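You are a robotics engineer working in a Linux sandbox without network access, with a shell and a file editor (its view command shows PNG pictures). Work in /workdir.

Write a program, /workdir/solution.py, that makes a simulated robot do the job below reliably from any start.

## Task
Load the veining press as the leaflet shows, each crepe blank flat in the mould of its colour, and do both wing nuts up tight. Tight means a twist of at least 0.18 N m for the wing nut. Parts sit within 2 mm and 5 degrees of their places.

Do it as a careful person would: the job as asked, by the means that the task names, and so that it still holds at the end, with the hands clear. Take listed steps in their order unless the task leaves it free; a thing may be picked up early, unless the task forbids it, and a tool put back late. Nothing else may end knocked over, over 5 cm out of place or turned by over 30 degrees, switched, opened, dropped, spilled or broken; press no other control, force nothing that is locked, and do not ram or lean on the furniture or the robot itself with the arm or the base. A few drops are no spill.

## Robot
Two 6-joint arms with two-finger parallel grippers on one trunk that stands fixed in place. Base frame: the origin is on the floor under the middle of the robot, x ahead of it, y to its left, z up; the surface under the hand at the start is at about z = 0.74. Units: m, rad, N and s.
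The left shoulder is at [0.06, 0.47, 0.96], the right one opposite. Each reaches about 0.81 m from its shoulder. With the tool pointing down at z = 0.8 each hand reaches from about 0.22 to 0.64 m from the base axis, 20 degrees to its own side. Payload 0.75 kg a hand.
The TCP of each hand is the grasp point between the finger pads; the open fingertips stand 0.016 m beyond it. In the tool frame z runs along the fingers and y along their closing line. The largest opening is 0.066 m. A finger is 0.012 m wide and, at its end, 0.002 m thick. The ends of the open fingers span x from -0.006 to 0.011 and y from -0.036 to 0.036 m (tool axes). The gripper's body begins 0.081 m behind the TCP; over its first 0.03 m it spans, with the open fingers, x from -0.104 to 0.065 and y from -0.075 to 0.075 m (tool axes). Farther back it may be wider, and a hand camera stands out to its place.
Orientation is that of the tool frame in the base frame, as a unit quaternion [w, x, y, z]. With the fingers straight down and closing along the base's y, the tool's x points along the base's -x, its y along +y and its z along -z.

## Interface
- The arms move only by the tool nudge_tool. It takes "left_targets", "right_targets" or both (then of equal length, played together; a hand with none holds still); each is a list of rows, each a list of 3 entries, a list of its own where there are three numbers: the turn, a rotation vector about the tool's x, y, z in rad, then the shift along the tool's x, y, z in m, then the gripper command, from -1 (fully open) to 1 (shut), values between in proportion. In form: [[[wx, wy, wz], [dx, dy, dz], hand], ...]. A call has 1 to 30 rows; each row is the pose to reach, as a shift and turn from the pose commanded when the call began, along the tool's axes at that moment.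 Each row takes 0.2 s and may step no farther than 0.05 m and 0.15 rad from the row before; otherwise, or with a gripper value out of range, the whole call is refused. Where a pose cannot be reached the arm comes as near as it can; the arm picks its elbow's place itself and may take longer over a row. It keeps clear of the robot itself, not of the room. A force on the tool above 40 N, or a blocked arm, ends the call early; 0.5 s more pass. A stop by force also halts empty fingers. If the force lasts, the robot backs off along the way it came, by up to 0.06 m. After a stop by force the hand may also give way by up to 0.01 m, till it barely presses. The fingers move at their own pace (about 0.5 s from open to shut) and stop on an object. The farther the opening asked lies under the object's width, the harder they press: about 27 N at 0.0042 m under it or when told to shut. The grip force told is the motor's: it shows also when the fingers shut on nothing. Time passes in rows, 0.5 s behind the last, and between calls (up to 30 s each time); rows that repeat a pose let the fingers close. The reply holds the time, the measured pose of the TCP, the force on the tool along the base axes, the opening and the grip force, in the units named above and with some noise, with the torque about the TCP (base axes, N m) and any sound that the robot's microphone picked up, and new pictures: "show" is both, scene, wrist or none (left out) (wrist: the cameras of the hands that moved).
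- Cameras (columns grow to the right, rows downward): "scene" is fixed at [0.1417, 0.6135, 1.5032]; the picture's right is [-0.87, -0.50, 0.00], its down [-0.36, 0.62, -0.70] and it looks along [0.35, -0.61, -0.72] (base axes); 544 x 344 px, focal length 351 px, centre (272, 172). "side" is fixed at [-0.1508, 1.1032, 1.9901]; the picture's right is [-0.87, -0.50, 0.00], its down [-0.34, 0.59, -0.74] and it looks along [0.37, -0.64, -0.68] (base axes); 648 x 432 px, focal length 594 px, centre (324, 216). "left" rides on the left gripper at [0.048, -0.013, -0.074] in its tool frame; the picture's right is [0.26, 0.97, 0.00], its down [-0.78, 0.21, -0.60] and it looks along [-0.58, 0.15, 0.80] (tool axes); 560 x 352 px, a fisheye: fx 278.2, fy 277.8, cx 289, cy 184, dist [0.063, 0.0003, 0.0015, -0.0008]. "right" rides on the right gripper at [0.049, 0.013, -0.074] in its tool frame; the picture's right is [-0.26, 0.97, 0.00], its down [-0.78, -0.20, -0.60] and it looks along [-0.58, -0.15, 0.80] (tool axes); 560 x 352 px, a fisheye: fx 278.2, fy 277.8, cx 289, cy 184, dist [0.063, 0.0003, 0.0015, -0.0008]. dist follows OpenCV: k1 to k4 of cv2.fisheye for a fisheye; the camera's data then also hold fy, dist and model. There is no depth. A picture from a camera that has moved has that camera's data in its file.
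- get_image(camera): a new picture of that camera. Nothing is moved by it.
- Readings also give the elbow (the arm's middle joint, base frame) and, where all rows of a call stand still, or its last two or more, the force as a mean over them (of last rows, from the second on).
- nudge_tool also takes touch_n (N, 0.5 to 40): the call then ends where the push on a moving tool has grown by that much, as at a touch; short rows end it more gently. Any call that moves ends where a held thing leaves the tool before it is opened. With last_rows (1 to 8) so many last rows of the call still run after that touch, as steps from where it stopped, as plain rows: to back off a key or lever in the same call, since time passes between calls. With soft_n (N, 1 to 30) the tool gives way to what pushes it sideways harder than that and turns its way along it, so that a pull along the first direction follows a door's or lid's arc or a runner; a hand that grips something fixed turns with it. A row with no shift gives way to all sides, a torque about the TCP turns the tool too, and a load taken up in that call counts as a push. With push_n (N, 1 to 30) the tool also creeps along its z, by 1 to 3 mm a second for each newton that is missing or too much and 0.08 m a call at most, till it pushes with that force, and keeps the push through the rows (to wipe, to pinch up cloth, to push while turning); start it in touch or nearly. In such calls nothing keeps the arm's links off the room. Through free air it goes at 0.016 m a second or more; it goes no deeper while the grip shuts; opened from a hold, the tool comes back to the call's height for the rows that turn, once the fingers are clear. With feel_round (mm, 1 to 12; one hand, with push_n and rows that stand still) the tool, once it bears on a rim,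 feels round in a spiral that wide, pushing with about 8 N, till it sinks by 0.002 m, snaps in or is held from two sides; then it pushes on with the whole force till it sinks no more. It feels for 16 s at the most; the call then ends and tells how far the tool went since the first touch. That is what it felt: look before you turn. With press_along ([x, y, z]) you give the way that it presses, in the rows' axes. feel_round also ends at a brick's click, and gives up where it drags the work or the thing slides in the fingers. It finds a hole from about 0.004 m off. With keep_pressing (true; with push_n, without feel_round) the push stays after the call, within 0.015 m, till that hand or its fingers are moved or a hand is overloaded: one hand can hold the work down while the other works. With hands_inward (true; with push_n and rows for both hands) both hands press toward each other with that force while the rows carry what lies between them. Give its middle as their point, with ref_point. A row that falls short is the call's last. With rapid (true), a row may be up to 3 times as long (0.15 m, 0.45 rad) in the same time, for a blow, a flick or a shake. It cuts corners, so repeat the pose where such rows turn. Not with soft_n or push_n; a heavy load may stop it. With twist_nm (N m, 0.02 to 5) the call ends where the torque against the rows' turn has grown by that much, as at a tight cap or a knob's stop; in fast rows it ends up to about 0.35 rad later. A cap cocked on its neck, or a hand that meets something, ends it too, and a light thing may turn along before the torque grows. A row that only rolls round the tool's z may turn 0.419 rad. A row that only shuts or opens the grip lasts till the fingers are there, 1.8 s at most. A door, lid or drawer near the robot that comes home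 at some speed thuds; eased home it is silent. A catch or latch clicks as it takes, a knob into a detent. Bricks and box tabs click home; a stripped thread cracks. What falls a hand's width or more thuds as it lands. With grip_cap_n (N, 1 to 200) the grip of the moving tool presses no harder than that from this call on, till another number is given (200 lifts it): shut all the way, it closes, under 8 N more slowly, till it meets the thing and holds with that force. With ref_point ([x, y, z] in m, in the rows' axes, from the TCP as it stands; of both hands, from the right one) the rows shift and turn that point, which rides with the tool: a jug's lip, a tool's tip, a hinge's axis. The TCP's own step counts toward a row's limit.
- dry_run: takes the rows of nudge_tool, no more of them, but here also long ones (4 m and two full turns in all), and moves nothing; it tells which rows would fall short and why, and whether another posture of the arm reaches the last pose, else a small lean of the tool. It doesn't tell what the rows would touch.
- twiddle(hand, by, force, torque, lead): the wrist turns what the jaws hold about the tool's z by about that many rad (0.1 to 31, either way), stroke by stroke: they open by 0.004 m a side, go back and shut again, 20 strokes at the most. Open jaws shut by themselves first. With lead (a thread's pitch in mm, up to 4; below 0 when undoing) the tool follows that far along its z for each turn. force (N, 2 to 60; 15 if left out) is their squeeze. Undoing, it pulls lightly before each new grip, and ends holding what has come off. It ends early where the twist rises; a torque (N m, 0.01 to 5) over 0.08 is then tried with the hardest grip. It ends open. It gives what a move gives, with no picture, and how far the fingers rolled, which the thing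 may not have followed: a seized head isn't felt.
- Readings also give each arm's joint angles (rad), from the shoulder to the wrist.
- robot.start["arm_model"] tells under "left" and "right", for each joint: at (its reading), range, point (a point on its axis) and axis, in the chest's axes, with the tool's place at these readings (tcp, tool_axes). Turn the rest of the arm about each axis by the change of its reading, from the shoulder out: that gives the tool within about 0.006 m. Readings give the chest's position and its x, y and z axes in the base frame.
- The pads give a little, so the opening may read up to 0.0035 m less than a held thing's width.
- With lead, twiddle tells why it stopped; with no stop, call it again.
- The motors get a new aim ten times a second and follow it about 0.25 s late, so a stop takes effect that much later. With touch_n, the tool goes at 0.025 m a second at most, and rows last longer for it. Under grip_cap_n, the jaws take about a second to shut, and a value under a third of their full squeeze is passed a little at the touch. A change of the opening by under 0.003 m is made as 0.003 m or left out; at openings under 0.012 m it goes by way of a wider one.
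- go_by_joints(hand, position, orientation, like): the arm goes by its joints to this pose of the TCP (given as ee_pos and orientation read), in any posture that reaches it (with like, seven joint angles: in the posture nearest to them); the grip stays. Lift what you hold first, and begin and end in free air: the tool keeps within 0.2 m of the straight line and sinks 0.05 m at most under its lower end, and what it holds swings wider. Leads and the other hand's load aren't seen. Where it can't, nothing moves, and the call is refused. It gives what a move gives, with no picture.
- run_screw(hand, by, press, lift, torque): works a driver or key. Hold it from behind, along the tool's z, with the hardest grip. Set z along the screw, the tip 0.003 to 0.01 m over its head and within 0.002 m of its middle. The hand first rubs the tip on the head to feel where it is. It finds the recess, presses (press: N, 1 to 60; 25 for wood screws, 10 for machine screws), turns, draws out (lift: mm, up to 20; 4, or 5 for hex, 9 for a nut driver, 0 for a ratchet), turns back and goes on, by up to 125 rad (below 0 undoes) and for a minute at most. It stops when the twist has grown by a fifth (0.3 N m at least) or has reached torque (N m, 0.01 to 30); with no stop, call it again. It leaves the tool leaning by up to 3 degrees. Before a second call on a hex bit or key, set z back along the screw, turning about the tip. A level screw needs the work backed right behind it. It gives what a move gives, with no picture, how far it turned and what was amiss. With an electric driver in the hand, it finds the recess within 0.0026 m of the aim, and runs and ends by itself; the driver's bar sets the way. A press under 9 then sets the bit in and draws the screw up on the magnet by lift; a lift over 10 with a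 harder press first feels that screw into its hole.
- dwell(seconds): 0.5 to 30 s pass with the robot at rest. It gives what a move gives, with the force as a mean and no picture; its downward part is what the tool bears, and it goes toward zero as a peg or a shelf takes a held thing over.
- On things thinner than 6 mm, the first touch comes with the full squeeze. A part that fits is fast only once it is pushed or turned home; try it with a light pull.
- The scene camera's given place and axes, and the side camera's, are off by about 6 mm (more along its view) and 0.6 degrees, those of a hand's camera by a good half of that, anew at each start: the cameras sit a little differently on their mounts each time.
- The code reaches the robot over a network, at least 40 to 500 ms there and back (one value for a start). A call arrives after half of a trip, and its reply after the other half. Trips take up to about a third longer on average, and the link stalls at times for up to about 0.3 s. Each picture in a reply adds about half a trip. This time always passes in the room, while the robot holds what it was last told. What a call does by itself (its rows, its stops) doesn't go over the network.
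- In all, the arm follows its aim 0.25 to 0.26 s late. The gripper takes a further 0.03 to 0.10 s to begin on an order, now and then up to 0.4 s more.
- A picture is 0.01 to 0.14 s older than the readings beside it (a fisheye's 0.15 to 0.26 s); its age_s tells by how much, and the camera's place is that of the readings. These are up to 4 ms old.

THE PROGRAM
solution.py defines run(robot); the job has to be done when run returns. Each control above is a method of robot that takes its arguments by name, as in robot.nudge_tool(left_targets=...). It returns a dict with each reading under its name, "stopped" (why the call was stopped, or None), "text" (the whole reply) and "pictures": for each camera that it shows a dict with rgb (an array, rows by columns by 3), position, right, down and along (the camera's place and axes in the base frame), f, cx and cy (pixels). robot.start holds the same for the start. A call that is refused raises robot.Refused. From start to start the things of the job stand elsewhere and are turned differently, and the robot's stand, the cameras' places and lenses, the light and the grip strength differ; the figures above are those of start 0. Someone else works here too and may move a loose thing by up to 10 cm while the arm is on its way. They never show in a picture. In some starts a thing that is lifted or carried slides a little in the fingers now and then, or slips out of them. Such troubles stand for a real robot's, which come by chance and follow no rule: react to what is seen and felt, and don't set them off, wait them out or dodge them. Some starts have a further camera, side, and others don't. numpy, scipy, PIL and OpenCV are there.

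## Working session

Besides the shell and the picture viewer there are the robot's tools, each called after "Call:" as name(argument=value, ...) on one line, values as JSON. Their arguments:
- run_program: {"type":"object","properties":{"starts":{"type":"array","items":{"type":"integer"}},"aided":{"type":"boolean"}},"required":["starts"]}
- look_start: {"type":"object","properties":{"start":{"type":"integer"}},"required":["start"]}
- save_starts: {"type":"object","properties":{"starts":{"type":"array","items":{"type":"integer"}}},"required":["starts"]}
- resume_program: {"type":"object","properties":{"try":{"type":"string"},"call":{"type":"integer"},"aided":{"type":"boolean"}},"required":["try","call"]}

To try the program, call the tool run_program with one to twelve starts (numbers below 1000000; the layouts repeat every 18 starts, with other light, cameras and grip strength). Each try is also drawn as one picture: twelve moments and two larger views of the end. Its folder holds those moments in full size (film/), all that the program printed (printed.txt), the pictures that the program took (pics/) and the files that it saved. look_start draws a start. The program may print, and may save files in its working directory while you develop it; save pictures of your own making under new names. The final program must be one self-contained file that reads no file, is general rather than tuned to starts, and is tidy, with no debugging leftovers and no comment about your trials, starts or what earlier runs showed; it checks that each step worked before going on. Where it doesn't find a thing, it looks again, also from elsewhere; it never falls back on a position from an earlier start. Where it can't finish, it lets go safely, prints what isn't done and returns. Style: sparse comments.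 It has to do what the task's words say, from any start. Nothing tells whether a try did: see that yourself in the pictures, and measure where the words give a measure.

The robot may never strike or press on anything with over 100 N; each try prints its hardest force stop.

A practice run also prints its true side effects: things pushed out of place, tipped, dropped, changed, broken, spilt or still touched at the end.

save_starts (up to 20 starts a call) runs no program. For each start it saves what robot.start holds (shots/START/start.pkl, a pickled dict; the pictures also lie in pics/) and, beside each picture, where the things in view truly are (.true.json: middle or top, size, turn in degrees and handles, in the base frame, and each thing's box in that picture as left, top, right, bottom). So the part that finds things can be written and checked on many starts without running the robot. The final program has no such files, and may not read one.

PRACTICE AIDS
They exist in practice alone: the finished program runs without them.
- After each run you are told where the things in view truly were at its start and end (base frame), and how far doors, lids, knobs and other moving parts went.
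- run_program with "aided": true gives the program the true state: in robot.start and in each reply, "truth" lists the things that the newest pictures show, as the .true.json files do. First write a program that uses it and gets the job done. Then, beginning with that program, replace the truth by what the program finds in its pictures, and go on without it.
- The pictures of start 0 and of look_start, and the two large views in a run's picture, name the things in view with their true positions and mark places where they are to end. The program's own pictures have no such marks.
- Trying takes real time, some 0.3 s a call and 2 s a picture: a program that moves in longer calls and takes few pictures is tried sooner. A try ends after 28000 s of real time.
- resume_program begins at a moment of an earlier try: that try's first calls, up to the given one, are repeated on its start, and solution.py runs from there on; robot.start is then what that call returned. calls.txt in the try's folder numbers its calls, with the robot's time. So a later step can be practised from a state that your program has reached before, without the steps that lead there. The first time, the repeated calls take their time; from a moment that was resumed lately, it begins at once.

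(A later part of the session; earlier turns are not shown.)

```bash
cd /workdir && cat src/p3_vision.py
```

```text
# ---------------------------------------------------------------- pictures

# Redness and yellowness beyond the table's, from log ratios of the channels: lowest and highest of each.
COLOURS = {
    "green": ((-1.0, -0.38), (-0.15, 0.7)),
    "pink": ((0.12, 0.6), (-0.75, -0.22)),
    "blue": ((-0.6, -0.2), (-0.8, -0.3)),
    "lime": ((-3.0, -0.7), (0.9, 6.0)),
    "magenta": ((0.8, 5.0), (-2.5, -0.45)),
    "orange": ((0.02, 0.17), (-0.12, 0.45)),
    "pale": ((-0.1, -0.022), (-0.17, 0.07)),
    "steel": ((-0.2, 0.05), (-0.55, -0.17)),
    "brass": ((-0.8, 0.2), (0.36, 6.0)),
}


def sample(image, pixels):
    shape, row = pixels.shape[:-1], pixels.reshape(-1, 2).astype(np.float32)
    grid = np.pad(row, ((0, -len(row) % 512), (0, 0))).reshape(-1, 512, 2)
    values = cv2.remap(image, grid[..., 0], grid[..., 1], cv2.INTER_LINEAR, borderMode=cv2.BORDER_CONSTANT)
    return values.reshape((-1,) + image.shape[2:])[:len(row)].reshape(shape + image.shape[2:])


def camera_of(picture):
    u, _, v = np.linalg.svd(np.array([picture["right"], picture["down"], picture["along"]], float).T)
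    return frame(picture["position"], u @ v)


class View:
    """A picture from a hand camera. Its place follows the arm's calibration."""

    def __init__(self, picture, arm):
        self.arm = arm
        self.q = solve_joints(arm.shoulder, camera_of(picture) @ inverse(arm.seat))
        self.focal = np.array([picture["f"], picture.get("fy", picture["f"])])
        self.centre = np.array([picture["cx"], picture["cy"]], float)
        self.bend = np.array(picture["dist"], float)
        rgb = np.asarray(picture["rgb"], np.float32)
        logs = np.log(cv2.GaussianBlur(rgb, (0, 0), 1.0) + 4)
        tones = np.dstack([logs[..., 0] - logs[..., 1], logs[..., 1] - logs[..., 2], logs.max(2)])
        if arm.table_tones is None:
            wood = (tones[..., 2] > 4.2) & (tones[..., 0] > 0.04) & (tones[..., 1] > 0.15)
            arm.table_tones = np.median(tones[wood], 0)
        self.tones = tones - arm.table_tones
        self.tones[..., 0] -= 0.3 * self.tones[..., 1]
        self.clear = self.not_fingers()
        self.glaring = rgb[..., :2].min(2) > 235
        red_green, green_blue, brightness = arm.table_tones
        white = np.exp(brightness - np.cumsum([0, red_green - 0.17, green_blue - 0.32]))
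        self.image = cv2.GaussianBlur(rgb, (0, 0), 0.7) / white.astype(np.float32)
        self.tints = 2 * (self.image - self.image.mean(2, keepdims=True))

    def not_fingers(self):
        dark = (self.tones[..., 2] < -0.85).astype(np.uint8)
        _, labels = cv2.connectedComponents(dark)
        thick = cv2.erode((self.tones[..., 2] < -1.2).astype(np.uint8), np.ones((19, 19), np.uint8)) > 0
        fingers = np.isin(labels, np.unique(labels[thick])) & (dark > 0)
        clear = cv2.erode(1 - fingers.astype(np.float32), np.ones((7, 7), np.uint8))
        clear[:3], clear[-3:], clear[:, :3], clear[:, -3:] = 0, 0, 0, 0
        return clear

    def hand(self, errors=None):
        return self.arm.placed(self.q, errors)

    def place(self, errors=None):
        errors = self.arm.errors if errors is None else errors
        return self.hand(errors) @ self.arm.seat @ twist(errors[CAMERA])

    def pixels(self, local, errors=None):
        """Where points, given in the camera's frame, lie in the picture."""
        lens = (self.arm.errors if errors is None else errors)[LENS]
        radius = np.maximum(np.hypot(local[..., 0], local[..., 1]), 1e-9)
        angle = np.minimum(np.arctan2(radius, local[..., 2]), 1.5)
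        bent = angle * np.polyval(np.r_[self.bend[::-1], 1], angle ** 2)
        return self.centre + lens[:2] + self.focal * (1 + lens[2]) * local[..., :2] * (bent / radius)[..., None]

    def project(self, points):
        return self.pixels(apply(inverse(self.place()), points))

    def sight(self, pixel):
        """The direction in which a pixel looks."""
        lens = self.arm.errors[LENS]
        flat_offset = (pixel - self.centre - lens[:2]) / (self.focal * (1 + lens[2])) + 1e-9
        angle = bent = np.linalg.norm(flat_offset)
        for _ in range(6):
            angle = bent / np.polyval(np.r_[self.bend[::-1], 1], angle ** 2)
        return self.place()[:3, :3] @ np.r_[np.sin(angle) * flat_offset / bent, np.cos(angle)]

    def sees(self, points):
        return sample(self.clear, self.project(points)) > 0.99

    def hide(self, points):
        """Leaves out what lies behind a held thing."""
        hull = cv2.convexHull(np.round(self.project(points)).astype(np.int32))
        cv2.fillConvexPoly(self.clear, hull, 0)
        cv2.polylines(self.clear, [hull], True, 0, 9)

    def likeness(self, colour):
        """From 0 to 1 for each pixel."""
        result = np.clip((self.tones[..., 2] + 1.3) / 0.3, 0, 1)
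        for channel, (low, high) in enumerate(COLOURS[colour]):
            value, blur = self.tones[..., channel], 0.1 * min(high - low, 1.5)
            result = result * np.clip(np.minimum(value - low, high - value) / (2 * blur) + 0.5, 0, 1)
        return result.astype(np.float32)

    def edges_near(self, edges, pose, reach, image):
        """Finds the picture's edge across each edge point: pixels, normals, and which were seen and found."""
        relative = inverse(self.place()) @ pose
        at = self.pixels(apply(relative, edges[:, :3]))
        along = unit(self.pixels(apply(relative, edges[:, :3] + 1e-4 * edges[:, 3:])) - at + 1e-9)
        across = along[:, ::-1] * [1, -1]
        steps = np.arange(-reach - 1, reach + 1.01, 0.5)
        profile = sum(sample(image, (at + k * along)[:, None] + steps[:, None] * across[:, None]) for k in (-1, 0, 1))
        slope = np.linalg.norm(profile[:, 2:] - profile[:, :-2], axis=2) / 3
        steps, rows = steps[1:-1], np.arange(len(at))
        peak = np.pad((slope[:, 1:-1] >= slope[:, :-2]) & (slope[:, 1:-1] >= slope[:, 2:]), ((0, 0), (1, 1)))
        best = np.argmax((peak * slope * np.exp(-0.5 * (steps / reach) ** 2))[:, 1:-1], 1) + 1
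        before, top, after = (slope[rows, best + k] for k in (-1, 0, 1))
        offset = steps[best] + 0.25 * np.clip((before - after) / np.minimum(before - 2 * top + after, -1e-6), -2, 2)
        found = at + offset[:, None] * across
        seen = (sample(self.clear, at) > 0.99) & (sample(self.clear, found) > 0.99)
        return found, across, seen, seen & peak[rows, best] & (top > 0.02)


# ---------------------------------------------------------------- shapes

STUD_SPACING, STUD_RADIUS, STUD_HEIGHT = 0.132, 0.0038, 0.096
BASE, PLATE, POCKET = 0.022, 0.014, 0.004
STUDS = np.array([[STUD_SPACING / 2, 0, 0], [-STUD_SPACING / 2, 0, 0]])


def rim(corners, z, step=0.003):
    """Points and tangents along a closed outline."""
    parts = []
    for start, end in zip(corners, np.roll(corners, -1, 0)):
        count = max(int(np.linalg.norm(end - start) / step), 1)
        points = start + (end - start) * ((np.arange(count) + 0.5) / count)[:, None]
        parts.append(np.c_[points, np.full(count, z), np.tile(unit(end - start), (count, 1)), np.zeros(count)])
    return np.vstack(parts)


def rectangle(length, width):
    return np.array([[1, 1], [-1, 1], [-1, -1], [1, -1]]) * [length / 2, width / 2]


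def circle(radius, x=0.0, count=24):
    angles = np.arange(count) * 2 * np.pi / count
    return np.c_[x + radius * np.cos(angles), radius * np.sin(angles)]


def lens(length, width):
    x = np.linspace(-1, 1, 15)[:-1]
    half = np.c_[x * length / 2, (1 - x ** 2) * width / 2]
    return np.vstack([half, -half])


class Shape:
    """A flat-topped thing. Its frame lies in the middle of its underside, with x along it."""

    def __init__(self, name, colour, outline, height, marks=(), period=np.pi):
        self.name, self.colour, self.outline, self.height, self.period = name, colour, outline, height, period
        self.length, self.width = np.ptp(outline, axis=0)
        self.rims = np.vstack([rim(corners, height) for corners in (outline, *marks)])
        grid = np.mgrid[-1:1:25j, -1:1:9j].reshape(2, -1).T * [self.length / 2, self.width / 2] * 0.85
        inside = [cv2.pointPolygonTest((1e3 * outline).astype(np.float32), tuple(1.1e3 * p), False) > 0 for p in grid]
        self.face = np.c_[grid[inside], np.full(sum(inside), height)]
        self.hull = np.vstack([rim(outline, z, 0.01)[:, :3] for z in (0, height)])
        self.holes = np.array([np.r_[mark.mean(0), 0] for mark in marks])

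    def edges(self, eye):
        return self.rims


class Studs:
    """The steel parts of the press's studs, from some height up."""
    name, colour, period = "studs", "steel", np.pi

    def __init__(self, start, feet=STUDS):
        self.feet = feet
        self.heights = np.arange(max(start + 0.002, 0.066), STUD_HEIGHT - 0.001, 0.0007)[:, None]

    def edges(self, eye):
        parts = []
        for stud in self.feet:
            sight = (eye - stud) * [1, 1, 0]
            angle = np.arccos(min(STUD_RADIUS / np.linalg.norm(sight), 1))
            for side in (1, -1):
                foot = stud + STUD_RADIUS * turn(side * angle * Z) @ unit(sight)
                parts.append(np.c_[foot + self.heights * Z, np.tile(Z, (len(self.heights), 1))])
        return np.vstack(parts)


HOLES = [circle(0.0045, x) for x in STUDS[:, 0]]
LEAF_MOULD = Shape("leaf mould", "green", rectangle(0.16, 0.05), PLATE, HOLES)
PETAL_MOULD = Shape("petal mould", "pink", rectangle(0.16, 0.05), PLATE, HOLES)
COVER_MOULD = Shape("cover mould", "blue", rectangle(0.16, 0.05), PLATE, HOLES)
PRESSURE_PLATE = Shape("pressure plate", "orange", rectangle(0.176, 0.052), PLATE, HOLES)
LEAF_BLANK = Shape("leaf blank", "lime", lens(0.084, 0.03), 0.0018)
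PETAL_BLANK = Shape("petal blank", "magenta", lens(0.084, 0.03), 0.0018)
WASHER = Shape("washer", "steel", circle(0.012, count=40), 0.003, [circle(0.0044)], period=0)
BOARD = Shape("blank board", "pale", rectangle(0.21, 0.27), 0.018)
PRESS = Shape("press base", "orange", rectangle(0.198, 0.088), BASE - 0.0013)

# Stands and pegs on the blank board: x, y, length, width, top.
BOARD_FITTINGS = ([(x, y, size, size, 0.031) for x in (0.06, -0.06) for y, size in ((-0.1, 0.018), (-0.035, 0.007))]
                  + [(0, y, 0.062, 0.013, 0.026) for y in (0.035, 0.1)])
RACK_PARTS = [(0, 0, 0.2, 0.31, 0.018), (0.03, 0, 0.008, 0.3, 0.026), (-0.03, 0, 0.008, 0.3, 0.026)]


# ---------------------------------------------------------------- finding and measuring

def least_squares(misses, start, spread, scale, rounds=3, prior=None):
    """Robust Gauss-Newton; spread tells how far each unknown may be from its prior."""
    x = np.array(start, float)
    prior = x.copy() if prior is None else prior
    for _ in range(rounds):
        miss = misses(x)
        slopes = np.stack([(misses(x + 1e-3 * step) - miss) / 1e-3 for step in np.diag(spread)], 1)
        weights = 1 / (scale ** 2 + miss ** 2) / 4
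        normal = slopes.T @ (slopes * weights[:, None]) + np.eye(len(x))
        x -= spread * np.linalg.solve(normal, slopes.T @ (weights * miss) + (x - prior) / spread)
    return x


class Sighting:
    """The edges of one shape as found in one view."""

    def __init__(self, shape, pose, view, reach):
        self.shape, self.view = shape, view
        edges = shape.edges(apply(inverse(pose), view.place()[:3, 3]))
        found, across, seen, good = view.edges_near(edges, pose, reach, view.tints if shape.colour == "steel" else view.image)
        self.points, self.found, self.across = edges[good, :3], found[good], across[good]
        self.seen, self.total = seen.sum(), len(edges)

    def misses(self, relative, errors=None):
        return ((self.view.pixels(apply(relative, self.points), errors) - self.found) * self.across).sum(1)


LEVEL = np.array([0.02, 0.02, 1e-5, 1e-5, 1e-5, 0.2])
NEARLY_LEVEL = np.array([0.02, 0.02, 0.002, 0.015, 0.015, 0.2])
FREE = np.array([0.02, 0.02, 0.02, 0.1, 0.1, 0.2])
TUMBLED = np.repeat([0.005, 0.2], 3)
IN_HAND = np.array([0.01, 0.005, 0.005, 0.05, 0.1, 0.05])
NEAR_BY = np.array([0.003, 0.003, 0.001, 0.003, 0.003, 0.03])


def fit(shape, pose, views, spread=LEVEL, reaches=(10, 6, 3, 2, 1.5)):
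    """Moves the pose till the shape's edges lie on those in the views.

    Returns it with the share of the edges in sight that match, and the share in sight.
    """
    x = np.zeros(6)
    eyes = [inverse(view.place()) @ pose for view in views]
    for reach in reaches:
        sightings = [Sighting(shape, pose @ twist(x), view, reach) for view in views]

        def misses(change):
            return np.concatenate([s.misses(eye @ twist(change)) for s, eye in zip(sightings, eyes)])

        x = least_squares(misses, x, spread, 0.15 * reach, 2, np.zeros(6))
    seen = sum(s.seen for s in sightings)
    return pose @ twist(x), (abs(misses(x)) < 0.8).sum() / max(seen, 10), seen / sum(s.total for s in sightings)


def like(pose, other, shape):
    """The same pose of a symmetric thing, turned to be nearest to another."""
    angle = yaw_of(inverse(pose) @ other)
    return pose @ flat(0, 0, 0, angle - wrap(angle, shape.period) if shape.period else angle)


def coloured(shape, pose, view):
    """How much of the shape's top has its colour, as far as it is in sight."""
    points = apply(pose, shape.face)
    seen = view.sees(points)
    return sample(view.likeness(shape.colour), view.project(points))[seen].sum() / max(seen.sum(), 10)


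def held_pose(shape, view, seat):
    """Where a held thing is, also if it has slid or tipped between the pads; None if it isn't seen there."""
    best, middle = (0, None), np.array([0, 0, FINGERTIP - 0.005])
    slides = itertools.product((0, 0.003, 0.007), (0, 0.004, -0.004), (0, 1, -1, 2, -2, 4, -4))
    for down, along, tip in sorted(slides, key=lambda s: s[0] + abs(s[1]) + 0.002 * abs(s[2])):
        guess = shifted(turned(seat, tip * 0.004 / shape.length * Y, middle), (along, 0, down))
        pose, matched, seen = fit(shape, view.hand() @ guess, [view], IN_HAND, (6, 3, 2, 1.5))
        if matched > best[0] and seen > 0.25 and coloured(shape, pose, view) > 0.5:
            best = matched, pose
            if matched > 0.87:
                break
    return best[1] if best[0] > 0.6 else None


def candidates(shape, view, near, radius, count=3):
    """Level poses within a radius of a point where the view shows a patch of the shape's size and colour."""
    cell = shape.length / 60 + 0.0004
    rim_width = max(0.008, 3 * cell)
    half = int((np.hypot(shape.length, shape.width) / 2 + rim_width) / cell) + 1
    steps = np.arange(-int(radius / cell) - half, int(radius / cell) + half + 1) * cell
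    grid = np.dstack([*np.meshgrid(near[0] + steps, near[1] + steps), np.full((len(steps),) * 2, near[2])])
    pixels = view.project(grid + shape.height / 2 * Z)
    votes = (2 * sample(view.likeness(shape.colour), pixels) - 1) * (sample(view.clear, pixels) > 0.99)
    scores, yaws = [], np.arange(0, shape.period + 1e-6, np.pi / 40)
    for yaw in yaws:
        inside = np.zeros((2 * half + 1,) * 2, np.uint8)
        corners = shape.outline @ turn(yaw * Z)[:2, :2].T / cell + half
        cv2.fillPoly(inside, [np.round(16 * corners).astype(np.int32)], 1, shift=4)
        around = (cv2.distanceTransform(1 - inside, cv2.DIST_L2, 3) <= rim_width / cell) - inside
        kernel = inside / inside.sum() - 0.6 * around / around.sum()
        scores.append(cv2.filter2D(votes.astype(np.float32), -1, kernel.astype(np.float32), borderType=cv2.BORDER_CONSTANT))
    best, which = np.max(scores, 0), np.argmax(scores, 0)
    best[(np.linalg.norm(grid - near, axis=2) > radius) | (best < cv2.dilate(best, np.ones((9, 9), np.uint8)))] = -1
    poses = []
    for _ in range(count):
        spot = np.unravel_index(np.argmax(best), best.shape)
        if best[spot] < 0.5:
            break
        poses.append(flat(*grid[spot], yaws[which[spot]]))
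        best[np.linalg.norm(grid - grid[spot], axis=2) < 0.6 * shape.width] = -1
    return poses


def detect(shape, view, near, radius, spread=NEARLY_LEVEL):
    """Poses of the shape in one view, the most certain first."""
    results = []
    for guess in candidates(shape, view, near, radius):
        away = unit((guess[:3, 3] - view.place()[:3, 3]) * [1, 1, 0])
        best = (0.5, None)
        for shift in (0 * away, away, -away, guess[:3, 0], -guess[:3, 0], guess[:3, 1], -guess[:3, 1]):
            pose, matched, seen = fit(shape, shifted(guess, 0.5 * max(shape.height, 0.004) * shift), [view], spread, (8, 5, 3, 2, 1.5))
            if matched > best[0] and seen > 0.4 and coloured(shape, pose, view) > 0.5:
                best = matched, pose
            if best[0] > 0.85:
                break
        if best[1] is not None:
            results.append((-best[0] - coloured(shape, best[1], view), best[1]))
    return cheapest_first(results)


def bundle(arm, groups, scale):
    """Fits the arm's errors to groups [pose, sightings] of level things at rest."""
    size = len(ERROR_SPREAD)

    def level(k, x):
        dx, dy, dyaw = x[size + 3 * k:size + 3 * k + 3]
        return groups[k][0] @ flat(dx, dy, 0, dyaw)

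    def misses(x):
        eyes = {view: inverse(view.place(x[:size])) for view in {s.view for _, group in groups for s in group}}
        return np.concatenate([s.misses(eyes[s.view] @ level(k, x), x[:size])
                               for k, (_, group) in enumerate(groups) for s in group])

    spread = np.r_[ERROR_SPREAD, [0.05, 0.05, 0.3] * len(groups)]
    start = np.r_[arm.errors, np.zeros(3 * len(groups))]
    x = least_squares(misses, start, spread, scale, 3, start * (spread < 1e-5))
    for k, pose in enumerate([level(k, x) for k in range(len(groups))]):
        groups[k][0] = pose
    arm.errors = x[:size]


def calibrate(arm, views, things):
    """Calibrates from views of things, given as (shape, rough pose). Returns their poses, or None if they don't agree."""
    groups = []
    for shape, pose in things:
        found = [(view, detect(shape, view, pose[:3, 3], 0.07, NEARLY_LEVEL if arm.groups else FREE)) for view in views]
        group = [Sighting(shape, like(poses[0], pose, shape), view, 1.5) for view, poses in found if poses]
        groups.append([pose, group])
    if len({s.view for _, group in groups for s in group}) < 0.5 * len(views):
        return None
    before = arm.errors, [pose for pose, _ in arm.groups]
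    for scale in (20, 4, 1):
        bundle(arm, arm.groups + groups, scale)
    for reach in (4, 2):
        for (shape, _), group in zip(things, groups):
            parts = [shape, Studs(BASE)] if shape is PRESS else [shape]
            group[1] = [Sighting(part, group[0], view, reach) for part in parts for view in views]
        bundle(arm, arm.groups + groups, 0.15 * reach)
    misses = np.concatenate([s.misses(inverse(s.view.place()) @ pose) for pose, group in groups for s in group])
    arm.typical = np.mean(abs(misses) < 0.8) * len(misses) / sum(s.seen for _, group in groups for s in group)
    if (abs(misses) < 0.8).sum() < 0.6 * sum(s.seen for _, group in groups for s in group):
        arm.errors = before[0]
        for group, pose in zip(arm.groups, before[1]):
            group[0] = pose
        return None
    arm.groups += groups
    return [pose for pose, _ in groups]
```

```bash
cd /workdir && cat src/p4_nut.py src/p5_bench.py
```

```text
# ---------------------------------------------------------------- wing nuts

HUB_RADIUS, HUB_HEIGHT, BORE_RADIUS, WING_THICKNESS = 0.008, 0.012, 0.004, 0.003
WING = np.array([[7, 3.2], [14.3, 6.3], [19.4, 14.7], [18.4, 21], [12.4, 21], [7, 11.3]]) * 1e-3


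class Prism:
    """A convex outline drawn out from one height to another, placed by a pose."""

    def __init__(self, outline, low, high, pose):
        sides = unit(np.roll(outline, -1, 0) - outline)
        normals = np.r_[np.c_[sides[:, 1], -sides[:, 0], 0 * sides[:, 0]], [-Z, Z]]
        count = len(outline)
        self.limits = np.r_[(normals[:count, :2] * outline).sum(1), -low, high]
        edges, faces = [], []
        for k in range(count):
            for start, end, pair in ((np.r_[outline[k - 1], low], np.r_[outline[k], low], ((k - 1) % count, count)),
                                     (np.r_[outline[k - 1], high], np.r_[outline[k], high], ((k - 1) % count, count + 1)),
                                     (np.r_[outline[k], low], np.r_[outline[k], high], ((k - 1) % count, k))):
                steps = max(int(np.linalg.norm(end - start) / 0.001), 1)
                for part in (np.arange(steps) + 0.5) / steps:
                    edges.append(np.r_[apply(pose, start + part * (end - start)), pose[:3, :3] @ unit(end - start)])
                    faces.append(pair)
        self.edges, self.faces = np.array(edges), np.array(faces)
        self.normals = normals @ pose[:3, :3].T
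        self.limits += self.normals @ pose[:3, 3]

    def silhouette(self, eye):
        facing = self.normals @ eye > self.limits
        return self.edges[facing[self.faces[:, 0]] != facing[self.faces[:, 1]]]

    def crossed(self, eye, points):
        """How far along the lines of sight they enter the prism, as a share of the way to the points; inf if not."""
        rates = (points - eye) @ self.normals.T + 1e-12
        shares = (self.limits + 0.0002 - self.normals @ eye) / rates
        enter, leave = np.where(rates < 0, shares, -np.inf).max(1), np.where(rates > 0, shares, np.inf).min(1)
        return np.where(enter < leave, enter, np.inf)


class Nut:
    """A wing nut. Its frame lies in the middle of its seat, with x along the wings."""
    name, colour, period = "wing nut", "brass", np.pi
    length, width, height = 0.039, 2 * HUB_RADIUS, 0.021
    holes, middle = np.zeros((1, 3)), np.array([0, 0, 0.009])

    def __init__(self):
        wings = [flat(0, 0, 0, yaw) @ frame(axes=turn(np.pi / 2 * X)) for yaw in (0, np.pi)]
        self.parts = [Prism(circle(HUB_RADIUS, count=32), 0, HUB_HEIGHT, np.eye(4))]
        self.parts += [Prism(WING, -WING_THICKNESS / 2, WING_THICKNESS / 2, pose) for pose in wings]
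        self.hull = np.vstack([part.edges[::4, :3] for part in self.parts])
        inner = [apply(pose, np.c_[WING.mean(0) + share * (WING - WING.mean(0)), np.zeros(6)]) for pose in wings for share in (0.4, 0.8)]
        self.face = np.vstack(inner + [np.c_[circle(0.0068, count=8), np.full(8, z)] for z in (0.001, HUB_HEIGHT - 0.001)])

    def edges(self, eye):
        """The outline as seen from a point, and the rim of the bore."""
        found = []
        for part in self.parts:
            edges = part.silhouette(eye)
            free = np.all([np.isinf(other.crossed(eye, edges[:, :3])) for other in self.parts if other is not part], 0)
            found.append(edges[free])
        if abs(unit(eye - self.middle)[2]) > 0.4:
            bore = rim(circle(BORE_RADIUS), HUB_HEIGHT * (eye[2] > 0))
            found.append(bore[np.all([wing.crossed(eye, bore[:, :3]) > 1 for wing in self.parts[1:]], 0)])
        return np.vstack(found)


NUT = Nut()


def off_brass(view):
    """For each pixel, how far it is from any that may show brass."""
    possible = (view.likeness("brass") > 0.3) | (view.clear < 0.5) | view.glaring
    return cv2.distanceTransform((~possible).astype(np.uint8), cv2.DIST_L2, 3)


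def brass_spots(view):
    """Unit lines of sight to patches of brass, and the patches' sizes in pixels."""
    mask = ((view.likeness("brass") > 0.6) & (view.clear > 0.5)).astype(np.uint8)
    _, _, stats, centres = cv2.connectedComponentsWithStats(cv2.morphologyEx(mask, cv2.MORPH_CLOSE, np.ones((5, 5), np.uint8)))
    return [(view.sight(centre), area) for centre, area in zip(centres[1:], stats[1:, 4]) if area > 40]


def nut_pose(views, middle):
    """The pose of the nut whose middle is about at a point, from several views; None if there is none."""
    maps, eyes = [off_brass(view) for view in views], [inverse(view.place()) for view in views]

    def strays(points):
        return np.concatenate([sample(m, v.pixels(apply(e, points))) for m, v, e in zip(maps, views, eyes)], -1)

    axes = Rotation.random(1500, random_state=0).as_matrix()
    misfit = (np.minimum(strays(middle + (NUT.face - NUT.middle) @ axes.transpose(0, 2, 1)), 10) ** 2).mean(1)
    best = (0.55, None)
    for k in np.argsort(misfit)[:10]:
        guess, centring = frame(middle, axes[k]), frame(-NUT.middle)
        change = least_squares(lambda x: strays(apply(guess @ twist(x) @ centring, NUT.hull)), np.zeros(6), np.repeat([0.005, 0.4], 3), 2, 8)
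        pose, matched, seen = fit(NUT, guess @ twist(change) @ centring, views, TUMBLED, (5, 3, 2, 1.5, 1.5))
        if matched > best[0] and seen > 0.5:
            best = matched, pose
    return best[1]


# ---------------------------------------------------------------- getting about

def hand_points(opening):
    """Points on the outside of the hand, in the tool frame."""
    points = [(x, side * (opening / 2 + y), FINGERTIP - back)
              for back in np.r_[0:0.03:0.005, 0.03:0.1:0.012] for side in (1, -1)
              for x in np.linspace(-0.006 - 0.1 * back, 0.006 + 0.2 * back, 3) for y in (0, 0.002 + 0.41 * back)]
    body = np.mgrid[-0.104:0.065:13j, -0.075:0.075:11j, -0.081:-0.081:1j].reshape(3, -1).T
    sides = [rim(rectangle(0.169, 0.15) - [0.0195, 0], z, 0.025)[:, :3] for z in (-0.11, -0.14)]
    camera = [(0.048 + 0.78 * up, y, -0.074 + 0.6 * up) for up in (-0.016, 0, 0.016) for y in np.linspace(-0.03, 0.03, 7)]
    return np.vstack([points, body, camera, *sides])


def block(pose, length, width, height):
    return inverse(pose), np.array([length / 2, width / 2, height])


FIXTURES = [block(flat(0, 0, TABLE, 0), 0.37, 2.0, 0.105)] + [block(flat(0.06, y, TABLE, 0), 0.2, 0.2, 0.3) for y in (0.47, -0.47)]
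LEAFLET_FOOT, LEAFLET_NORMAL = np.array([0.74, 0, TABLE]), unit(np.array([-0.81, 0, 0.58]))


def clearance(points, blocks):
    """The least distance from the table, the leaflet and some blocks."""
    least = min((points[:, 2] - TABLE).min(), ((points - LEAFLET_FOOT) @ LEAFLET_NORMAL).min())
    for to_block, size in blocks:
        local = apply(to_block, points)
        local[:, :2] = abs(local[:, :2])
        beyond = local - size
        least = min(least, (np.linalg.norm(np.maximum(beyond, 0), axis=1) + np.minimum(beyond.max(1), 0)).min())
    return least


class Bench:
    """The two arms and what is known about the things on the table."""

    def __init__(self, robot):
        self.left, self.right = Arm(robot, "left"), Arm(robot, "right")
        self.parked = set()
        self.press = self.board = self.rack = None
        self.loose = {}
        self.stack, self.top, self.bare = BASE, None, [0, 1]
        self.random = np.random.default_rng(0)

    def blocks(self, without=None):
        blocks = list(FIXTURES)
        if self.press is not None and without is not PRESS:
            blocks += [block(self.press, 0.2, 0.09, BASE), block(self.press, 0.176, 0.052, self.stack)]
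            blocks += [block(self.press @ frame(stud), 0.012, 0.012, STUD_HEIGHT) for stud in STUDS]
        if self.board is not None:
            blocks.append(block(self.board, BOARD.length, BOARD.width, BOARD.height))
            blocks += [block(self.board @ frame((x, y, 0)), *size) for x, y, *size in BOARD_FITTINGS]
        if self.rack is not None:
            blocks += [block(self.rack @ frame((x, y, 0)), *size) for x, y, *size in RACK_PARTS]
        return blocks + [block(pose, shape.length, shape.width, shape.height)
                         for shape, pose in self.loose.items() if shape is not without]

    def outside(self, arm):
        points = hand_points(max(arm.opening, arm.width))
        return points if arm.held is None else np.vstack([points, apply(arm.held[1], arm.held[0].hull)])

    def take_turn(self, arm):
        """Gets the other arm out of the way."""
        other = self.left if arm is self.right else self.right
        if other not in self.parked:
            self.parked.add(other)
            self.move(other, frame((0.33, 0.41 * other.sign, 1.0), pointing(0)))
        self.parked.discard(arm)

    def travel(self, arm, pose):
        self.take_turn(arm)
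        self.move(arm, pose)

    def move(self, arm, pose):
        """Goes to a pose, no higher over things than needed."""
        points, blocks, start = self.outside(arm), self.blocks(), arm.target
        margin = min(0.02, *(clearance(apply(end, points), blocks) - 0.002 for end in (start, pose)))
        for height in min(start[2, 3], pose[2, 3]) + np.arange(0, 0.26, 0.02):
            first, second = (self.raised(arm, end, height) for end in (start, pose))
            across = list(np.linspace(arm.joints(first), arm.joints(second), 25))
            if all(clearance(apply(arm.placed(q), points), blocks) > margin for q in across):
                break
        if not arm.run_through(arm.between(start, first) + across + arm.between(second, pose)):
            arm.resync()
            raise Trouble(f"the {arm.side} arm was stopped on its way")

    @staticmethod
    def raised(arm, pose, height):
        pose = shifted(pose, max(height - pose[2, 3], 0) * Z)
        wrist = pose[:3, 3] - HAND * pose[:3, 2] - apply(arm.mount(arm.errors), arm.shoulder)
        spare = np.sqrt(max(STRETCH ** 2 - wrist[2] ** 2, 0)) / np.hypot(*wrist[:2])
        return shifted(pose, min(spare - 1, 0) * wrist * [1, 1, 0])

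    # ------------------------------------------------------------ looking

    def viewpoints(self, arm, points, distances, lean=0.3, count=60):
        """Random poses from which the hand camera has the points in sight, the best first."""
        if arm.view is None:
            self.snap(arm)
        middle, blocks, outside = points.mean(0), self.blocks(), self.outside(arm)
        radial = np.arctan2(*(middle - arm.shoulder)[1::-1])
        camera, found = arm.seat @ twist(arm.errors[CAMERA]), []
        for _ in range(40 * count):
            yaw, pitch, slope, ahead, aside = self.random.uniform(-1, 1, 5)
            axes = pointing(radial + 2.2 * yaw, lean * pitch, lean * slope)
            wide = 0.25 if arm.held is None else 0.9
            sight = unit(np.array([-0.35 - 0.35 * ahead, wide * aside + 0.08 * arm.sign, 1]))
            pose = frame(middle - axes @ (camera[:3, 3] + self.random.uniform(*distances) * sight), axes)
            if not arm.reaches(pose, 0.04):
                continue
            share = np.mean(sample(arm.view.clear, arm.view.pixels(apply(inverse(pose @ camera), points))) > 0.99)
            hand = apply(pose, outside)
            if share > 0.6 and hand[:, 2].min() > TABLE + 0.055 and clearance(hand, blocks) > 0.02:
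                found.append((share, pose))
                if len(found) == count:
                    break
        return sorted(found, key=lambda item: -item[0])

    def peer(self, arm, pose):
        self.travel(arm, pose)
        return self.snap(arm)

    @staticmethod
    def snap(arm):
        """Takes a picture, and from it how a held thing sits in the fingers."""
        view = arm.look()
        if arm.held is not None:
            shape, seat = arm.held
            pose = held_pose(shape, view, seat)
            if pose is None:
                raise Trouble(f"the {shape.name} is not in the fingers as it was")
            arm.held = shape, inverse(view.hand()) @ pose
            view.hide(apply(pose, shape.hull))
        return view

    def views_of(self, arm, points, distances, count=2):
        """Pictures of some points from different sides, with little travel."""
        middle, views = points.mean(0), []
        for lean in (0.3, 0.6, 0.9):
            options = self.viewpoints(arm, points, distances, lean)
            if len(options) > 15:
                break
        for _ in range(count if options else 0):
            def merit(option):
                share, pose = option
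                sight = unit((pose @ arm.seat)[:3, 3] - middle)
                apart_by = min([np.linalg.norm(sight - unit(v.place()[:3, 3] - middle)) for v in views] + [0.7])
                return 2 * share + 1.5 * apart_by + 0.5 * sight[2] - 0.1 * abs(arm.joints(pose) - arm.goal).max()
            views.append(self.peer(arm, max(options, key=merit)[1]))
        return views

    def measure(self, arm, shape, pose, spread=FREE, count=2):
        """The pose of a thing, from near by; None if it isn't about there."""
        size = max(shape.length, shape.width)
        points = apply(pose, shape.edges(np.ones(3))[::5, :3])
        views = self.views_of(arm, points, (0.12 + 0.3 * size, 0.15 + 0.6 * size), count)
        for view in views:
            for guess in detect(shape, view, pose[:3, 3], 0.03, spread)[:1]:
                result, matched, _ = fit(shape, like(guess, pose, shape), views, spread, (6, 3, 2, 1.5))
                if matched > 0.5:
                    return result
        return None

    def survey(self, arm, near):
        """Yields pictures of a place, then of all the table that the arm can see."""
        spots = [near[:2], near[:2]] + [(x, y * arm.sign) for x, y in ((0.55, 0.3), (0.58, 0.05), (0.35, 0.0), (0.33, 0.3), (0.55, 0.48))] * 2
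        for x, y in spots:
            patch = np.c_[circle(0.1, count=12) + [x, y], np.full(12, BOARD_TOP)]
            yield from self.views_of(arm, patch, (0.27, 0.36), 1)

    def find(self, arm, shape, near, spread=FREE):
        """Looks for a thing where it was, then farther and farther away, and measures it."""
        for view in self.survey(arm, near):
            below = view.place() @ np.r_[0, -0.05, 0.27, 1]
            for guess in detect(shape, view, np.r_[below[:2], near[2]], 0.25, spread):
                pose = self.measure(arm, shape, guess, spread)
                if pose is not None:
                    return pose
        raise Trouble(f"the {shape.name} was not found")

    def calibrate(self, arm, shapes, near, count=11):
        """Views things that lie level at a known height from many postures. Returns their poses."""
        for view in self.survey(arm, near):
            things = [(shape, flat(*poses[0][:2, 3], near[2], yaw_of(poses[0]))) for shape in shapes
                      for poses in [detect(shape, view, near, 0.25, FREE)] if poses]
            if len(things) < len(shapes):
                continue
            points = np.vstack([apply(pose, shape.rims[::7, :3]) for shape, pose in things])
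            size = np.linalg.norm(points - points.mean(0), axis=1).max()
            options = [pose for _, pose in self.viewpoints(arm, points, (0.08 + size, 0.19 + size), 0.5, 120)[:80]]
            joints = np.array([arm.joints(pose) for pose in options]) * [1, 1, 1, 1, 1, 0.5]
            chosen = [0]
            while len(chosen) < count:
                chosen.append(np.argmax(np.linalg.norm(joints[:, None] - joints[chosen], axis=2).min(1)))
            views = [self.peer(arm, options[k]) for k in sorted(chosen, key=lambda k: joints[k, 5])]
            poses = calibrate(arm, views, things)
            if poses is not None:
                return poses
        raise Trouble(f"the {arm.side} camera could not be calibrated")
```

```bash
cd /workdir && cat src/p6_handling.py src/p7_job.py dev/dbg.py dev/setup.py dev/e12.py
```

```text
# ---------------------------------------------------------------- handling

def grasp_seat(yaw, pitch, slope, tip):
    """A thing's pose in the tool frame when the point between the fingertips is at tip, in the thing's frame."""
    axes = pointing(yaw, pitch, slope)
    return inverse(frame(np.asarray(tip) - FINGERTIP * axes[:, 2], axes))


def backed(pose, distance):
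    return shifted(pose, -distance * pose[:3, 2])


def fingertips(opening):
    return np.array([(x, y * (opening / 2 + 0.001), FINGERTIP) for x in (-0.006, 0.006) for y in (1, -1)])


class Handling(Bench):
    """Finding the press and moving things."""

    def locate_press(self, arm):
        """Measures the bare studs from near by, after a search if they aren't where they were."""
        studs = Studs(self.stack + 0.003, STUDS[self.bare])
        spread = LEVEL if len(self.bare) == 2 else LEVEL * [1, 1, 1, 1, 1, 1e-4]
        for attempt in range(4):
            if attempt:
                top = self.top or PRESS
                height = self.stack - PLATE if self.top else 0
                found = self.find(arm, top, self.press[:3, 3] + height * Z, LEVEL)
                self.press = like(shifted(found, -height * Z), self.press, PRESS)
            points = apply(self.press, studs.edges(np.ones(3))[::4, :3])
            views = self.views_of(arm, points, (0.12, 0.2))
            pose, matched, seen = fit(studs, self.press, views, spread, (12, 8, 5, 3, 2, 1.5))
            if matched > 0.7 and seen > 0.6:
                self.press = pose
                return
        raise Trouble("the studs were not found")

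    def plan_drag(self, spot):
        """The arm, its grip on a stud and the press's way to a place near the robot, with the most room."""
        blocks, plans = self.blocks(PRESS), []
        hand = hand_points(0.03)
        for _ in range(2000):
            arm, stud = (self.left, self.right)[self.random.integers(2)], STUDS[self.random.integers(2)]
            skew, pitch, swing, dx, dy = self.random.uniform(-1, 1, 5) * [0.5, 1.0, 0.8, 0.02, 0.02]
            middle = apply(self.press, stud + (STUD_HEIGHT - 0.025) * Z)
            grasp = frame(middle, pointing(np.arctan2(*(middle - arm.shoulder)[1::-1]) + skew, abs(pitch)))
            end = flat(spot[0] + dx, spot[1] + dy, TABLE, yaw_of(self.press) + swing)
            way = [blend(self.press, end, part) for part in np.linspace(0, 1, 9)]
            grasps = [pose @ inverse(self.press) @ grasp for pose in way]
            if all(arm.reaches(pose, 0.03) for pose in [shifted(grasp, 0.05 * Z), shifted(grasps[-1], 0.05 * Z)] + grasps):
                room = [clearance(apply(pose, PRESS.hull) * [1, 1, 0] + (TABLE + 0.015) * Z, blocks) for pose in way]
                cost = 0.5 * abs(pitch) + 0.3 * abs(swing) + 0.3 * abs(skew) + 10 * np.hypot(dx, dy) - 100 * np.mean(room) - 100 * min(room)
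                if all(clearance(apply(pose, hand), blocks) > 0.01 for pose in grasps):
                    plans.append((cost, (arm, inverse(self.press) @ grasp, end)))
        if not plans:
            raise Trouble("the press can't be reached")
        return cheapest_first(plans)[0]

    def drag_press(self, spot):
        arm, grasp, end = self.plan_drag(spot)
        self.locate_press(arm)
        arm.grip(0.04)
        self.travel(arm, shifted(self.press @ grasp, 0.055 * Z))
        arm.line(self.press @ grasp)
        arm.settle(self.press @ grasp, 0.002)
        arm.grip(0)
        start = self.press
        if arm.opening > 0.004:
            arm.run_through([arm.joints(blend(start, end, part) @ grasp) for part in np.linspace(0, 1, 30)], 0.015)
            self.press = arm.pose @ inverse(grasp)
            self.press = flat(*self.press[:2, 3], TABLE, yaw_of(self.press))
        arm.grip(0.04)
        arm.line(shifted(arm.pose, 0.055 * Z))
        arm.grip(WIDEST)

    def choose_seat(self, arm, shape, pose, seats, opening, goals=()):
        """The first of some grips that the arm can take, and with which it reaches one of the goals, if any."""
        hand, blocks = hand_points(opening), self.blocks(shape)
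        for seat in seats:
            grasp = pose @ inverse(seat)
            if (all(arm.reaches(p, 0.03) for p in (grasp, backed(grasp, 0.035), shifted(grasp, 0.012 * Z)))
                    and clearance(apply(grasp, hand), blocks) > 0.0005
                    and (not goals or self.placing(arm, shape, seat, goals) is not None)):
                return seat
        return None

    def release_pose(self, shape, seat, goal, floor):
        """The tool's pose that leaves a held thing at its goal, or as near over it as the fingertips can go."""
        grasp = goal @ inverse(seat)
        lowest = apply(grasp, fingertips(shape.width + 0.006))[:, 2].min()
        return shifted(grasp, max(floor + 0.0015 - lowest, 0) * Z)

    def placing(self, arm, shape, seat, goals):
        """The goal for a held thing that is the easiest to reach, from over the studs down."""
        hand, blocks, options = hand_points(shape.width + 0.006), self.blocks(), []
        for goal in goals:
            low = self.release_pose(shape, seat, goal, TABLE + self.stack)
            high = shifted(goal @ inverse(seat), (TABLE + STUD_HEIGHT + 0.012 - goal[2, 3]) * Z)
            if arm.reaches(low, 0.03) and arm.reaches(high, 0.03) and clearance(apply(low, hand), blocks) > 0:
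                options.append((abs(arm.joints(low)[5]), goal))
        return cheapest_first(options)[0] if options else None

    def pick(self, arm, shape, pose, seat, opening, force):
        """Takes a thing from a measured pose and lifts it."""
        self.take_turn(arm)
        arm.grip(opening)
        self.travel(arm, backed(pose @ inverse(seat), 0.035))
        view = self.snap(arm)
        now, matched, _ = fit(shape, pose, [view], NEAR_BY, (5, 3, 2, 1.5))
        if matched < 0.5 or coloured(shape, now, view) < 0.5:
            raise Trouble(f"the {shape.name} is no longer where it was")
        grasp = now @ inverse(seat)
        arm.line(backed(grasp, 0.008))
        arm.settle(backed(grasp, 0.008), 0.0015)
        arm.line(grasp)
        arm.settle(grasp, 0.0012, tries=4, height=1)
        arm.grip(0, force)
        del self.loose[shape]
        arm.held = shape, inverse(arm.pose) @ now
        arm.line(self.raised(arm, arm.pose, arm.pose[2, 3] + 0.03))
        self.snap(arm)

    def thread(self, arm, place):
        """Gets a held thing's holes over the studs, by light tries. Place is its goal in the press's frame."""
        shape = arm.held[0]
        for attempt in range(12):
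            if attempt % 4 == 0:
                self.locate_press(arm)
                top = shifted(self.press @ place, (STUD_HEIGHT - place[2, 3]) * Z)
                self.travel(arm, shifted(top, 0.015 * Z) @ inverse(arm.held[1]))
                self.snap(arm)
            aside = min(0.0003 * (attempt // 2), 0.001) * heading(2.4 * attempt)
            over = shifted(top, aside) @ inverse(arm.held[1])
            arm.line(shifted(over, 0.004 * Z))
            arm.settle(shifted(over, 0.004 * Z), 0.0005, apply(arm.held[1], shape.holes), 5, 0.25)
            arm.line(shifted(arm.pose, (over[2, 3] - 0.008 - arm.pose[2, 3]) * Z), 0.003)
            self.snap(arm)
            self.note(top, arm)
            if apply(inverse(top) @ arm.pose @ arm.held[1], shape.holes)[:, 2].max() < -0.0035:
                return
            arm.line(shifted(over, 0.008 * Z))
            self.snap(arm)
        raise Trouble(f"the {shape.name} would not go over the studs")

    def note(self, top, arm):
        pass

    def release(self, arm, width):
        arm.grip(width)
        arm.held = None
        arm.line(self.raised(arm, backed(arm.target, 0.02), TABLE + STUD_HEIGHT + 0.03))


# ---------------------------------------------------------------- the job

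WORK_SPOT = (0.315, -0.02)
RACK_SIDE, BOARD_SIDE, MIDDLE = np.array([[0.53, 0.3, TABLE + 0.026], [0.58, -0.28, TABLE], [0.55, 0.0, TABLE]])


def plate_seats():
    return cheapest_first(
        (abs(pitch + 0.05) + 4 * abs(slope) + 12 * abs(shift) + depth, grasp_seat(yaw, pitch, slope, (shift, 0, depth * 0.003)))
        for yaw in (0, np.pi) for pitch in np.arange(-0.3, 0.31, 0.1) for slope in np.arange(-0.36, 0.37, 0.03)
        for shift in (0, 0.015, -0.015) for depth in (-1, 0, 0.7))


def blank_seats():
    return cheapest_first(
        (abs(pitch) + 4 * abs(slope) + 1.5 * abs(skew) + depth / 2, grasp_seat(yaw + skew, pitch, slope, (0, 0, depth * 0.002 - 0.015 * abs(slope))))
        for yaw in (0, np.pi) for skew in np.arange(-0.6, 0.61, 0.1) for pitch in np.arange(-0.7, 0.71, 0.1)
        for slope in np.arange(-0.12, 0.13, 0.04) for depth in (-1, 0.5))


def washer_seats():
    return cheapest_first(
        (abs(pitch) + 0.1 * abs(yaw) + depth / 2, grasp_seat(yaw, pitch, 0, (0, 0, depth * 0.0025)))
        for yaw in np.arange(-3, 3.1, 0.25) for pitch in np.arange(-0.7, 0.71, 0.1) for depth in (-1, 0.4))


class Job(Handling):
    def get_bearings(self):
        """Calibrates both arms on the things as they lie, and brings them into one frame."""
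        left, right = self.left, self.right
        for arm in (left, right):
            arm.resync()
        self.peer(right, frame((0.36, -0.28, 1.0), pointing(0)))
        self.calibrate(right, [BOARD], BOARD_SIDE)
        self.press, = self.calibrate(right, [PRESS], MIDDLE, 7)
        self.board = like(right.groups[0][0], flat(0, 0, 0, -np.pi / 2), BOARD)
        self.peer(left, frame((0.36, 0.28, 1.0), pointing(0)))
        moulds = [PETAL_MOULD, LEAF_MOULD, COVER_MOULD]
        self.calibrate(left, moulds, RACK_SIDE)
        shift = self.press[:3, 3] - self.calibrate(left, [PRESS], self.press[:3, 3], 7)[0][:3, 3]
        left.errors[MOUNT][:3] += shift
        for group in left.groups:
            group[0] = shifted(group[0], shift)
        self.loose.update({shape: group[0] for shape, group in zip(moulds, left.groups)})
        self.rack = flat(*(self.loose[PETAL_MOULD] + self.loose[COVER_MOULD])[:2, 3] / 2, TABLE, yaw_of(self.loose[LEAF_MOULD]))
        self.loose[PRESSURE_PLATE] = self.find(left, PRESSURE_PLATE, RACK_SIDE)
        self.loose[LEAF_BLANK] = self.board @ frame((0, 0.1, 0.026))
        self.loose[PETAL_BLANK] = self.board @ frame((0, 0.035, 0.026))

    def bring_press(self):
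        self.drag_press(WORK_SPOT)
        for arm in (self.right, self.left):
            self.press, = self.calibrate(arm, [PRESS], self.press[:3, 3], 7)

    def fetch(self, arm, shape, seats, opening, force, places):
        """Picks a thing up. Returns the one of its places in the press's frame that it can be brought to."""
        pose = self.measure(arm, shape, self.loose[shape])
        if pose is None:
            pose = self.find(arm, shape, self.loose[shape][:3, 3])
        self.loose[shape] = pose
        goals = [self.press @ place for place in places]
        seat = self.choose_seat(arm, shape, pose, seats, opening, goals)
        if seat is None:
            raise Trouble(f"the {shape.name} can't be taken as it lies")
        self.pick(arm, shape, pose, seat, opening, force)
        goal = self.placing(arm, shape, arm.held[1], goals)
        if goal is None:
            raise Trouble(f"the {shape.name} can't be brought to its place as it is held")
        return inverse(self.press) @ goal

    def stack_plate(self, shape):
        arm = self.left
        place = self.fetch(arm, shape, plate_seats(), WIDEST, 200, [flat(0, 0, self.stack, yaw) for yaw in (0, np.pi)])
        self.thread(arm, place)
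        arm.line(self.release_pose(shape, arm.held[1], self.press @ place, TABLE + self.stack), 0.008)
        self.release(arm, WIDEST)
        self.stack, self.top = self.stack + PLATE, shape
        self.measure(arm, shape, self.press @ place)

    def lay_blank(self, shape):
        arm = self.right
        place = self.fetch(arm, shape, blank_seats(), 0.042, 5, [flat(0, 0, self.stack - POCKET, yaw) for yaw in (0, np.pi)])
        self.locate_press(arm)
        self.travel(arm, shifted(self.press @ place, 0.025 * Z) @ inverse(arm.held[1]))
        for height in (0.006, 0.0):
            self.snap(arm)
            low = shifted(self.release_pose(shape, arm.held[1], self.press @ place, TABLE + self.stack + 0.0005), height * Z)
            arm.line(low)
            arm.settle(low, 0.0005 + height / 5, [arm.held[1][:3, 3]], 8, 0.4)
        self.note(self.press @ place, arm)
        self.release(arm, 0.042)
        arm.grip(WIDEST)
        self.measure(arm, shape, self.press @ place)
        self.measure(arm, self.top, self.press @ frame((0, 0, self.stack - PLATE)))

    def put_washer(self, stud):
        arm = self.right
        self.loose[WASHER] = self.board @ frame((0.06 if stud else -0.06, -0.1, 0.026))
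        places = [flat(*STUDS[stud, :2], self.stack, yaw) for yaw in np.arange(0, 6.2, 0.3)]
        place = self.fetch(arm, WASHER, washer_seats(), 0.04, 12, places)
        self.thread(arm, place)
        arm.line(self.release_pose(WASHER, arm.held[1], self.press @ place, TABLE + self.stack), 0.004)
        self.release(arm, 0.04)
        arm.grip(WIDEST)
        self.measure(arm, WASHER, self.press @ place)


import pickle as _pk, time as _tm, traceback as _tb
np.set_printoptions(precision=2,suppress=True,linewidth=200)
_F=open('dbg.txt','w');STORE=[];VIEWS=[];_T=[0.0];NC=[0]
def D(*a): print('%4.0f #%d'%(_T[0],NC[0]),*a,file=_F,flush=True)
def err(a,b): return np.r_[(a[:3,3]-b[:3,3])*1e3,np.degrees(rotvec(a@inverse(b)))]
def P6(p): return 'None' if p is None else '(%.1f %.1f %.1f yaw %.1f tilt %.1f)'%(*(p[:3,3]*1e3),np.degrees(yaw_of(p)),np.degrees(tilt_of(p)))
def extra(o): return [l for l in o['text'].split('\n') if not l.startswith(('left_','right_','time','chest','left joints','right joints'))]
def dump(x=None): _pk.dump(dict(store=STORE,views=VIEWS,x=x),open('log.pkl','wb'))
_read=Arm.read
def _r(self,reply):
    _read(self,reply)
    if reply is not self.robot.start: NC[0]+=1
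    _T[0]=reply['time']
    if reply['stopped'] or 'out of reach' in reply['text']: D('  STOP',self.side,reply['stopped'],extra(reply))
    for side,p in (reply.get('pictures') or {}).items():
        if side==self.side: VIEWS.append(dict(n=NC[0],side=side,pic=p,errors=self.errors.copy(),seat=getattr(self,'seat',None),tones=self.table_tones,opening=self.opening))
Arm.read=_r
def trace(cls,name,show=lambda r:P6(r) if isinstance(r,np.ndarray) else str(r)[:60]):
    f=getattr(cls,name)
    def g(self,*a,**k):
        d=' '.join(getattr(x,'name',getattr(x,'side','')) for x in a).strip()
        try: r=f(self,*a,**k)
        except Trouble as e: D(name,d,'TROUBLE',e);raise
        D(name,d,'->',show(r));return r
    setattr(cls,name,g)
def guarded(f):
    def run(robot):
        t=_tm.process_time()
        try: f(robot)
        except Exception: D(_tb.format_exc())
        D('cpu %.0f'%(_tm.process_time()-t));dump()
    return run
for n in('measure','find','drag_press','pick'): trace(Job,n)
trace(Job,'choose_seat',lambda s:'None' if s is None else 'pos %s toolz %s tooly %s'%(inverse(s)[:3,3]*1e3,inverse(s)[:3,2],inverse(s)[:3,1]))
_cal=Bench.calibrate
def _c(self,arm,*a):
    r=_cal(self,arm,*a);D('calibrate',arm.side,[P6(p) for p in r],'typ %.2f'%arm.typical,arm.errors[:6]*1e3,arm.errors[17:20]*1e3);return r
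Bench.calibrate=_c
_fit=fit
def fit(shape,pose,views,spread=LEVEL,reaches=(10,6,3,2,1.5)):
    r=_fit(shape,pose,views,spread,reaches)
    if VERBOSE[0] or shape.name=='studs' : D('   fit',shape.name,len(views),P6(r[0]),'m %.2f s %.2f'%r[1:],'moved',err(r[0],pose))
    return r
VERBOSE=[0]
_cb=calibrate
def calibrate(arm,views,things):
    r=_cb(arm,views,things)
    if r is None: D('   calibrate FAILED',getattr(arm,'typical',None))
    return r
def save(J,name):
    import copy
    S={k:v for k,v in J.__dict__.items() if k not in('left','right','parked','loose','top','random')}
    S['loose']={k.name:v for k,v in J.loose.items()};S['top']=J.top and J.top.name;S['parked']=[a.side for a in J.parked]
    for a in(J.left,J.right): S[a.side]={k:v for k,v in a.__dict__.items() if k not in('robot','groups','view','reply','held')}
    _pk.dump(S,open(name+'.pkl','wb'));D('SAVED',name,'at call',NC[0])
def restore(robot,S):
    J=Job.__new__(Job);J.__dict__.update(S);J.random=np.random.default_rng(1)
    by={s.name:s for s in globals().values() if isinstance(s,Shape)}
    J.loose={by[k]:v for k,v in S['loose'].items() if k in by};J.top=by.get(S['top'])
    for side in('left','right'):
        a=Arm.__new__(Arm);a.__dict__.update(S[side]);a.robot=robot;a.groups=[];a.view=a.held=None;a.reply=robot.start;setattr(J,side,a)
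    J.parked={getattr(J,s) for s in S['parked']}
    return J
_hp=held_pose
def held_pose(shape,view,seat):
    p=_hp(shape,view,seat)
    if p is None: D('   held: LOST');return p
    m=fit(shape,p,[view],IN_HAND,(1.5,))[1];e=err(inverse(view.hand())@p,seat)
    if m<0.87 or abs(e).max()>1: D('   held',shape.name,'m %.2f'%m,'moved',e)
    return p
Job.note=lambda self,top,arm:D('   at',(apply(inverse(top)@arm.pose@arm.held[1],arm.held[0].holes if len(arm.held[0].holes) else np.zeros((1,3)))-(arm.held[0].holes if len(arm.held[0].holes) else 0)).ravel()*1e3,'open %.1f'%(arm.opening*1e3))
@guarded
def run(robot):
    J=Job(robot)
    J.get_bearings();J.bring_press();save(J,'s0')
    J.stack_plate(LEAF_MOULD);J.lay_blank(LEAF_BLANK);J.stack_plate(PETAL_MOULD);J.lay_blank(PETAL_BLANK)
    J.stack_plate(COVER_MOULD);J.stack_plate(PRESSURE_PLATE);save(J,'s1');J.put_washer(0);J.put_washer(1);save(J,'s2')
```

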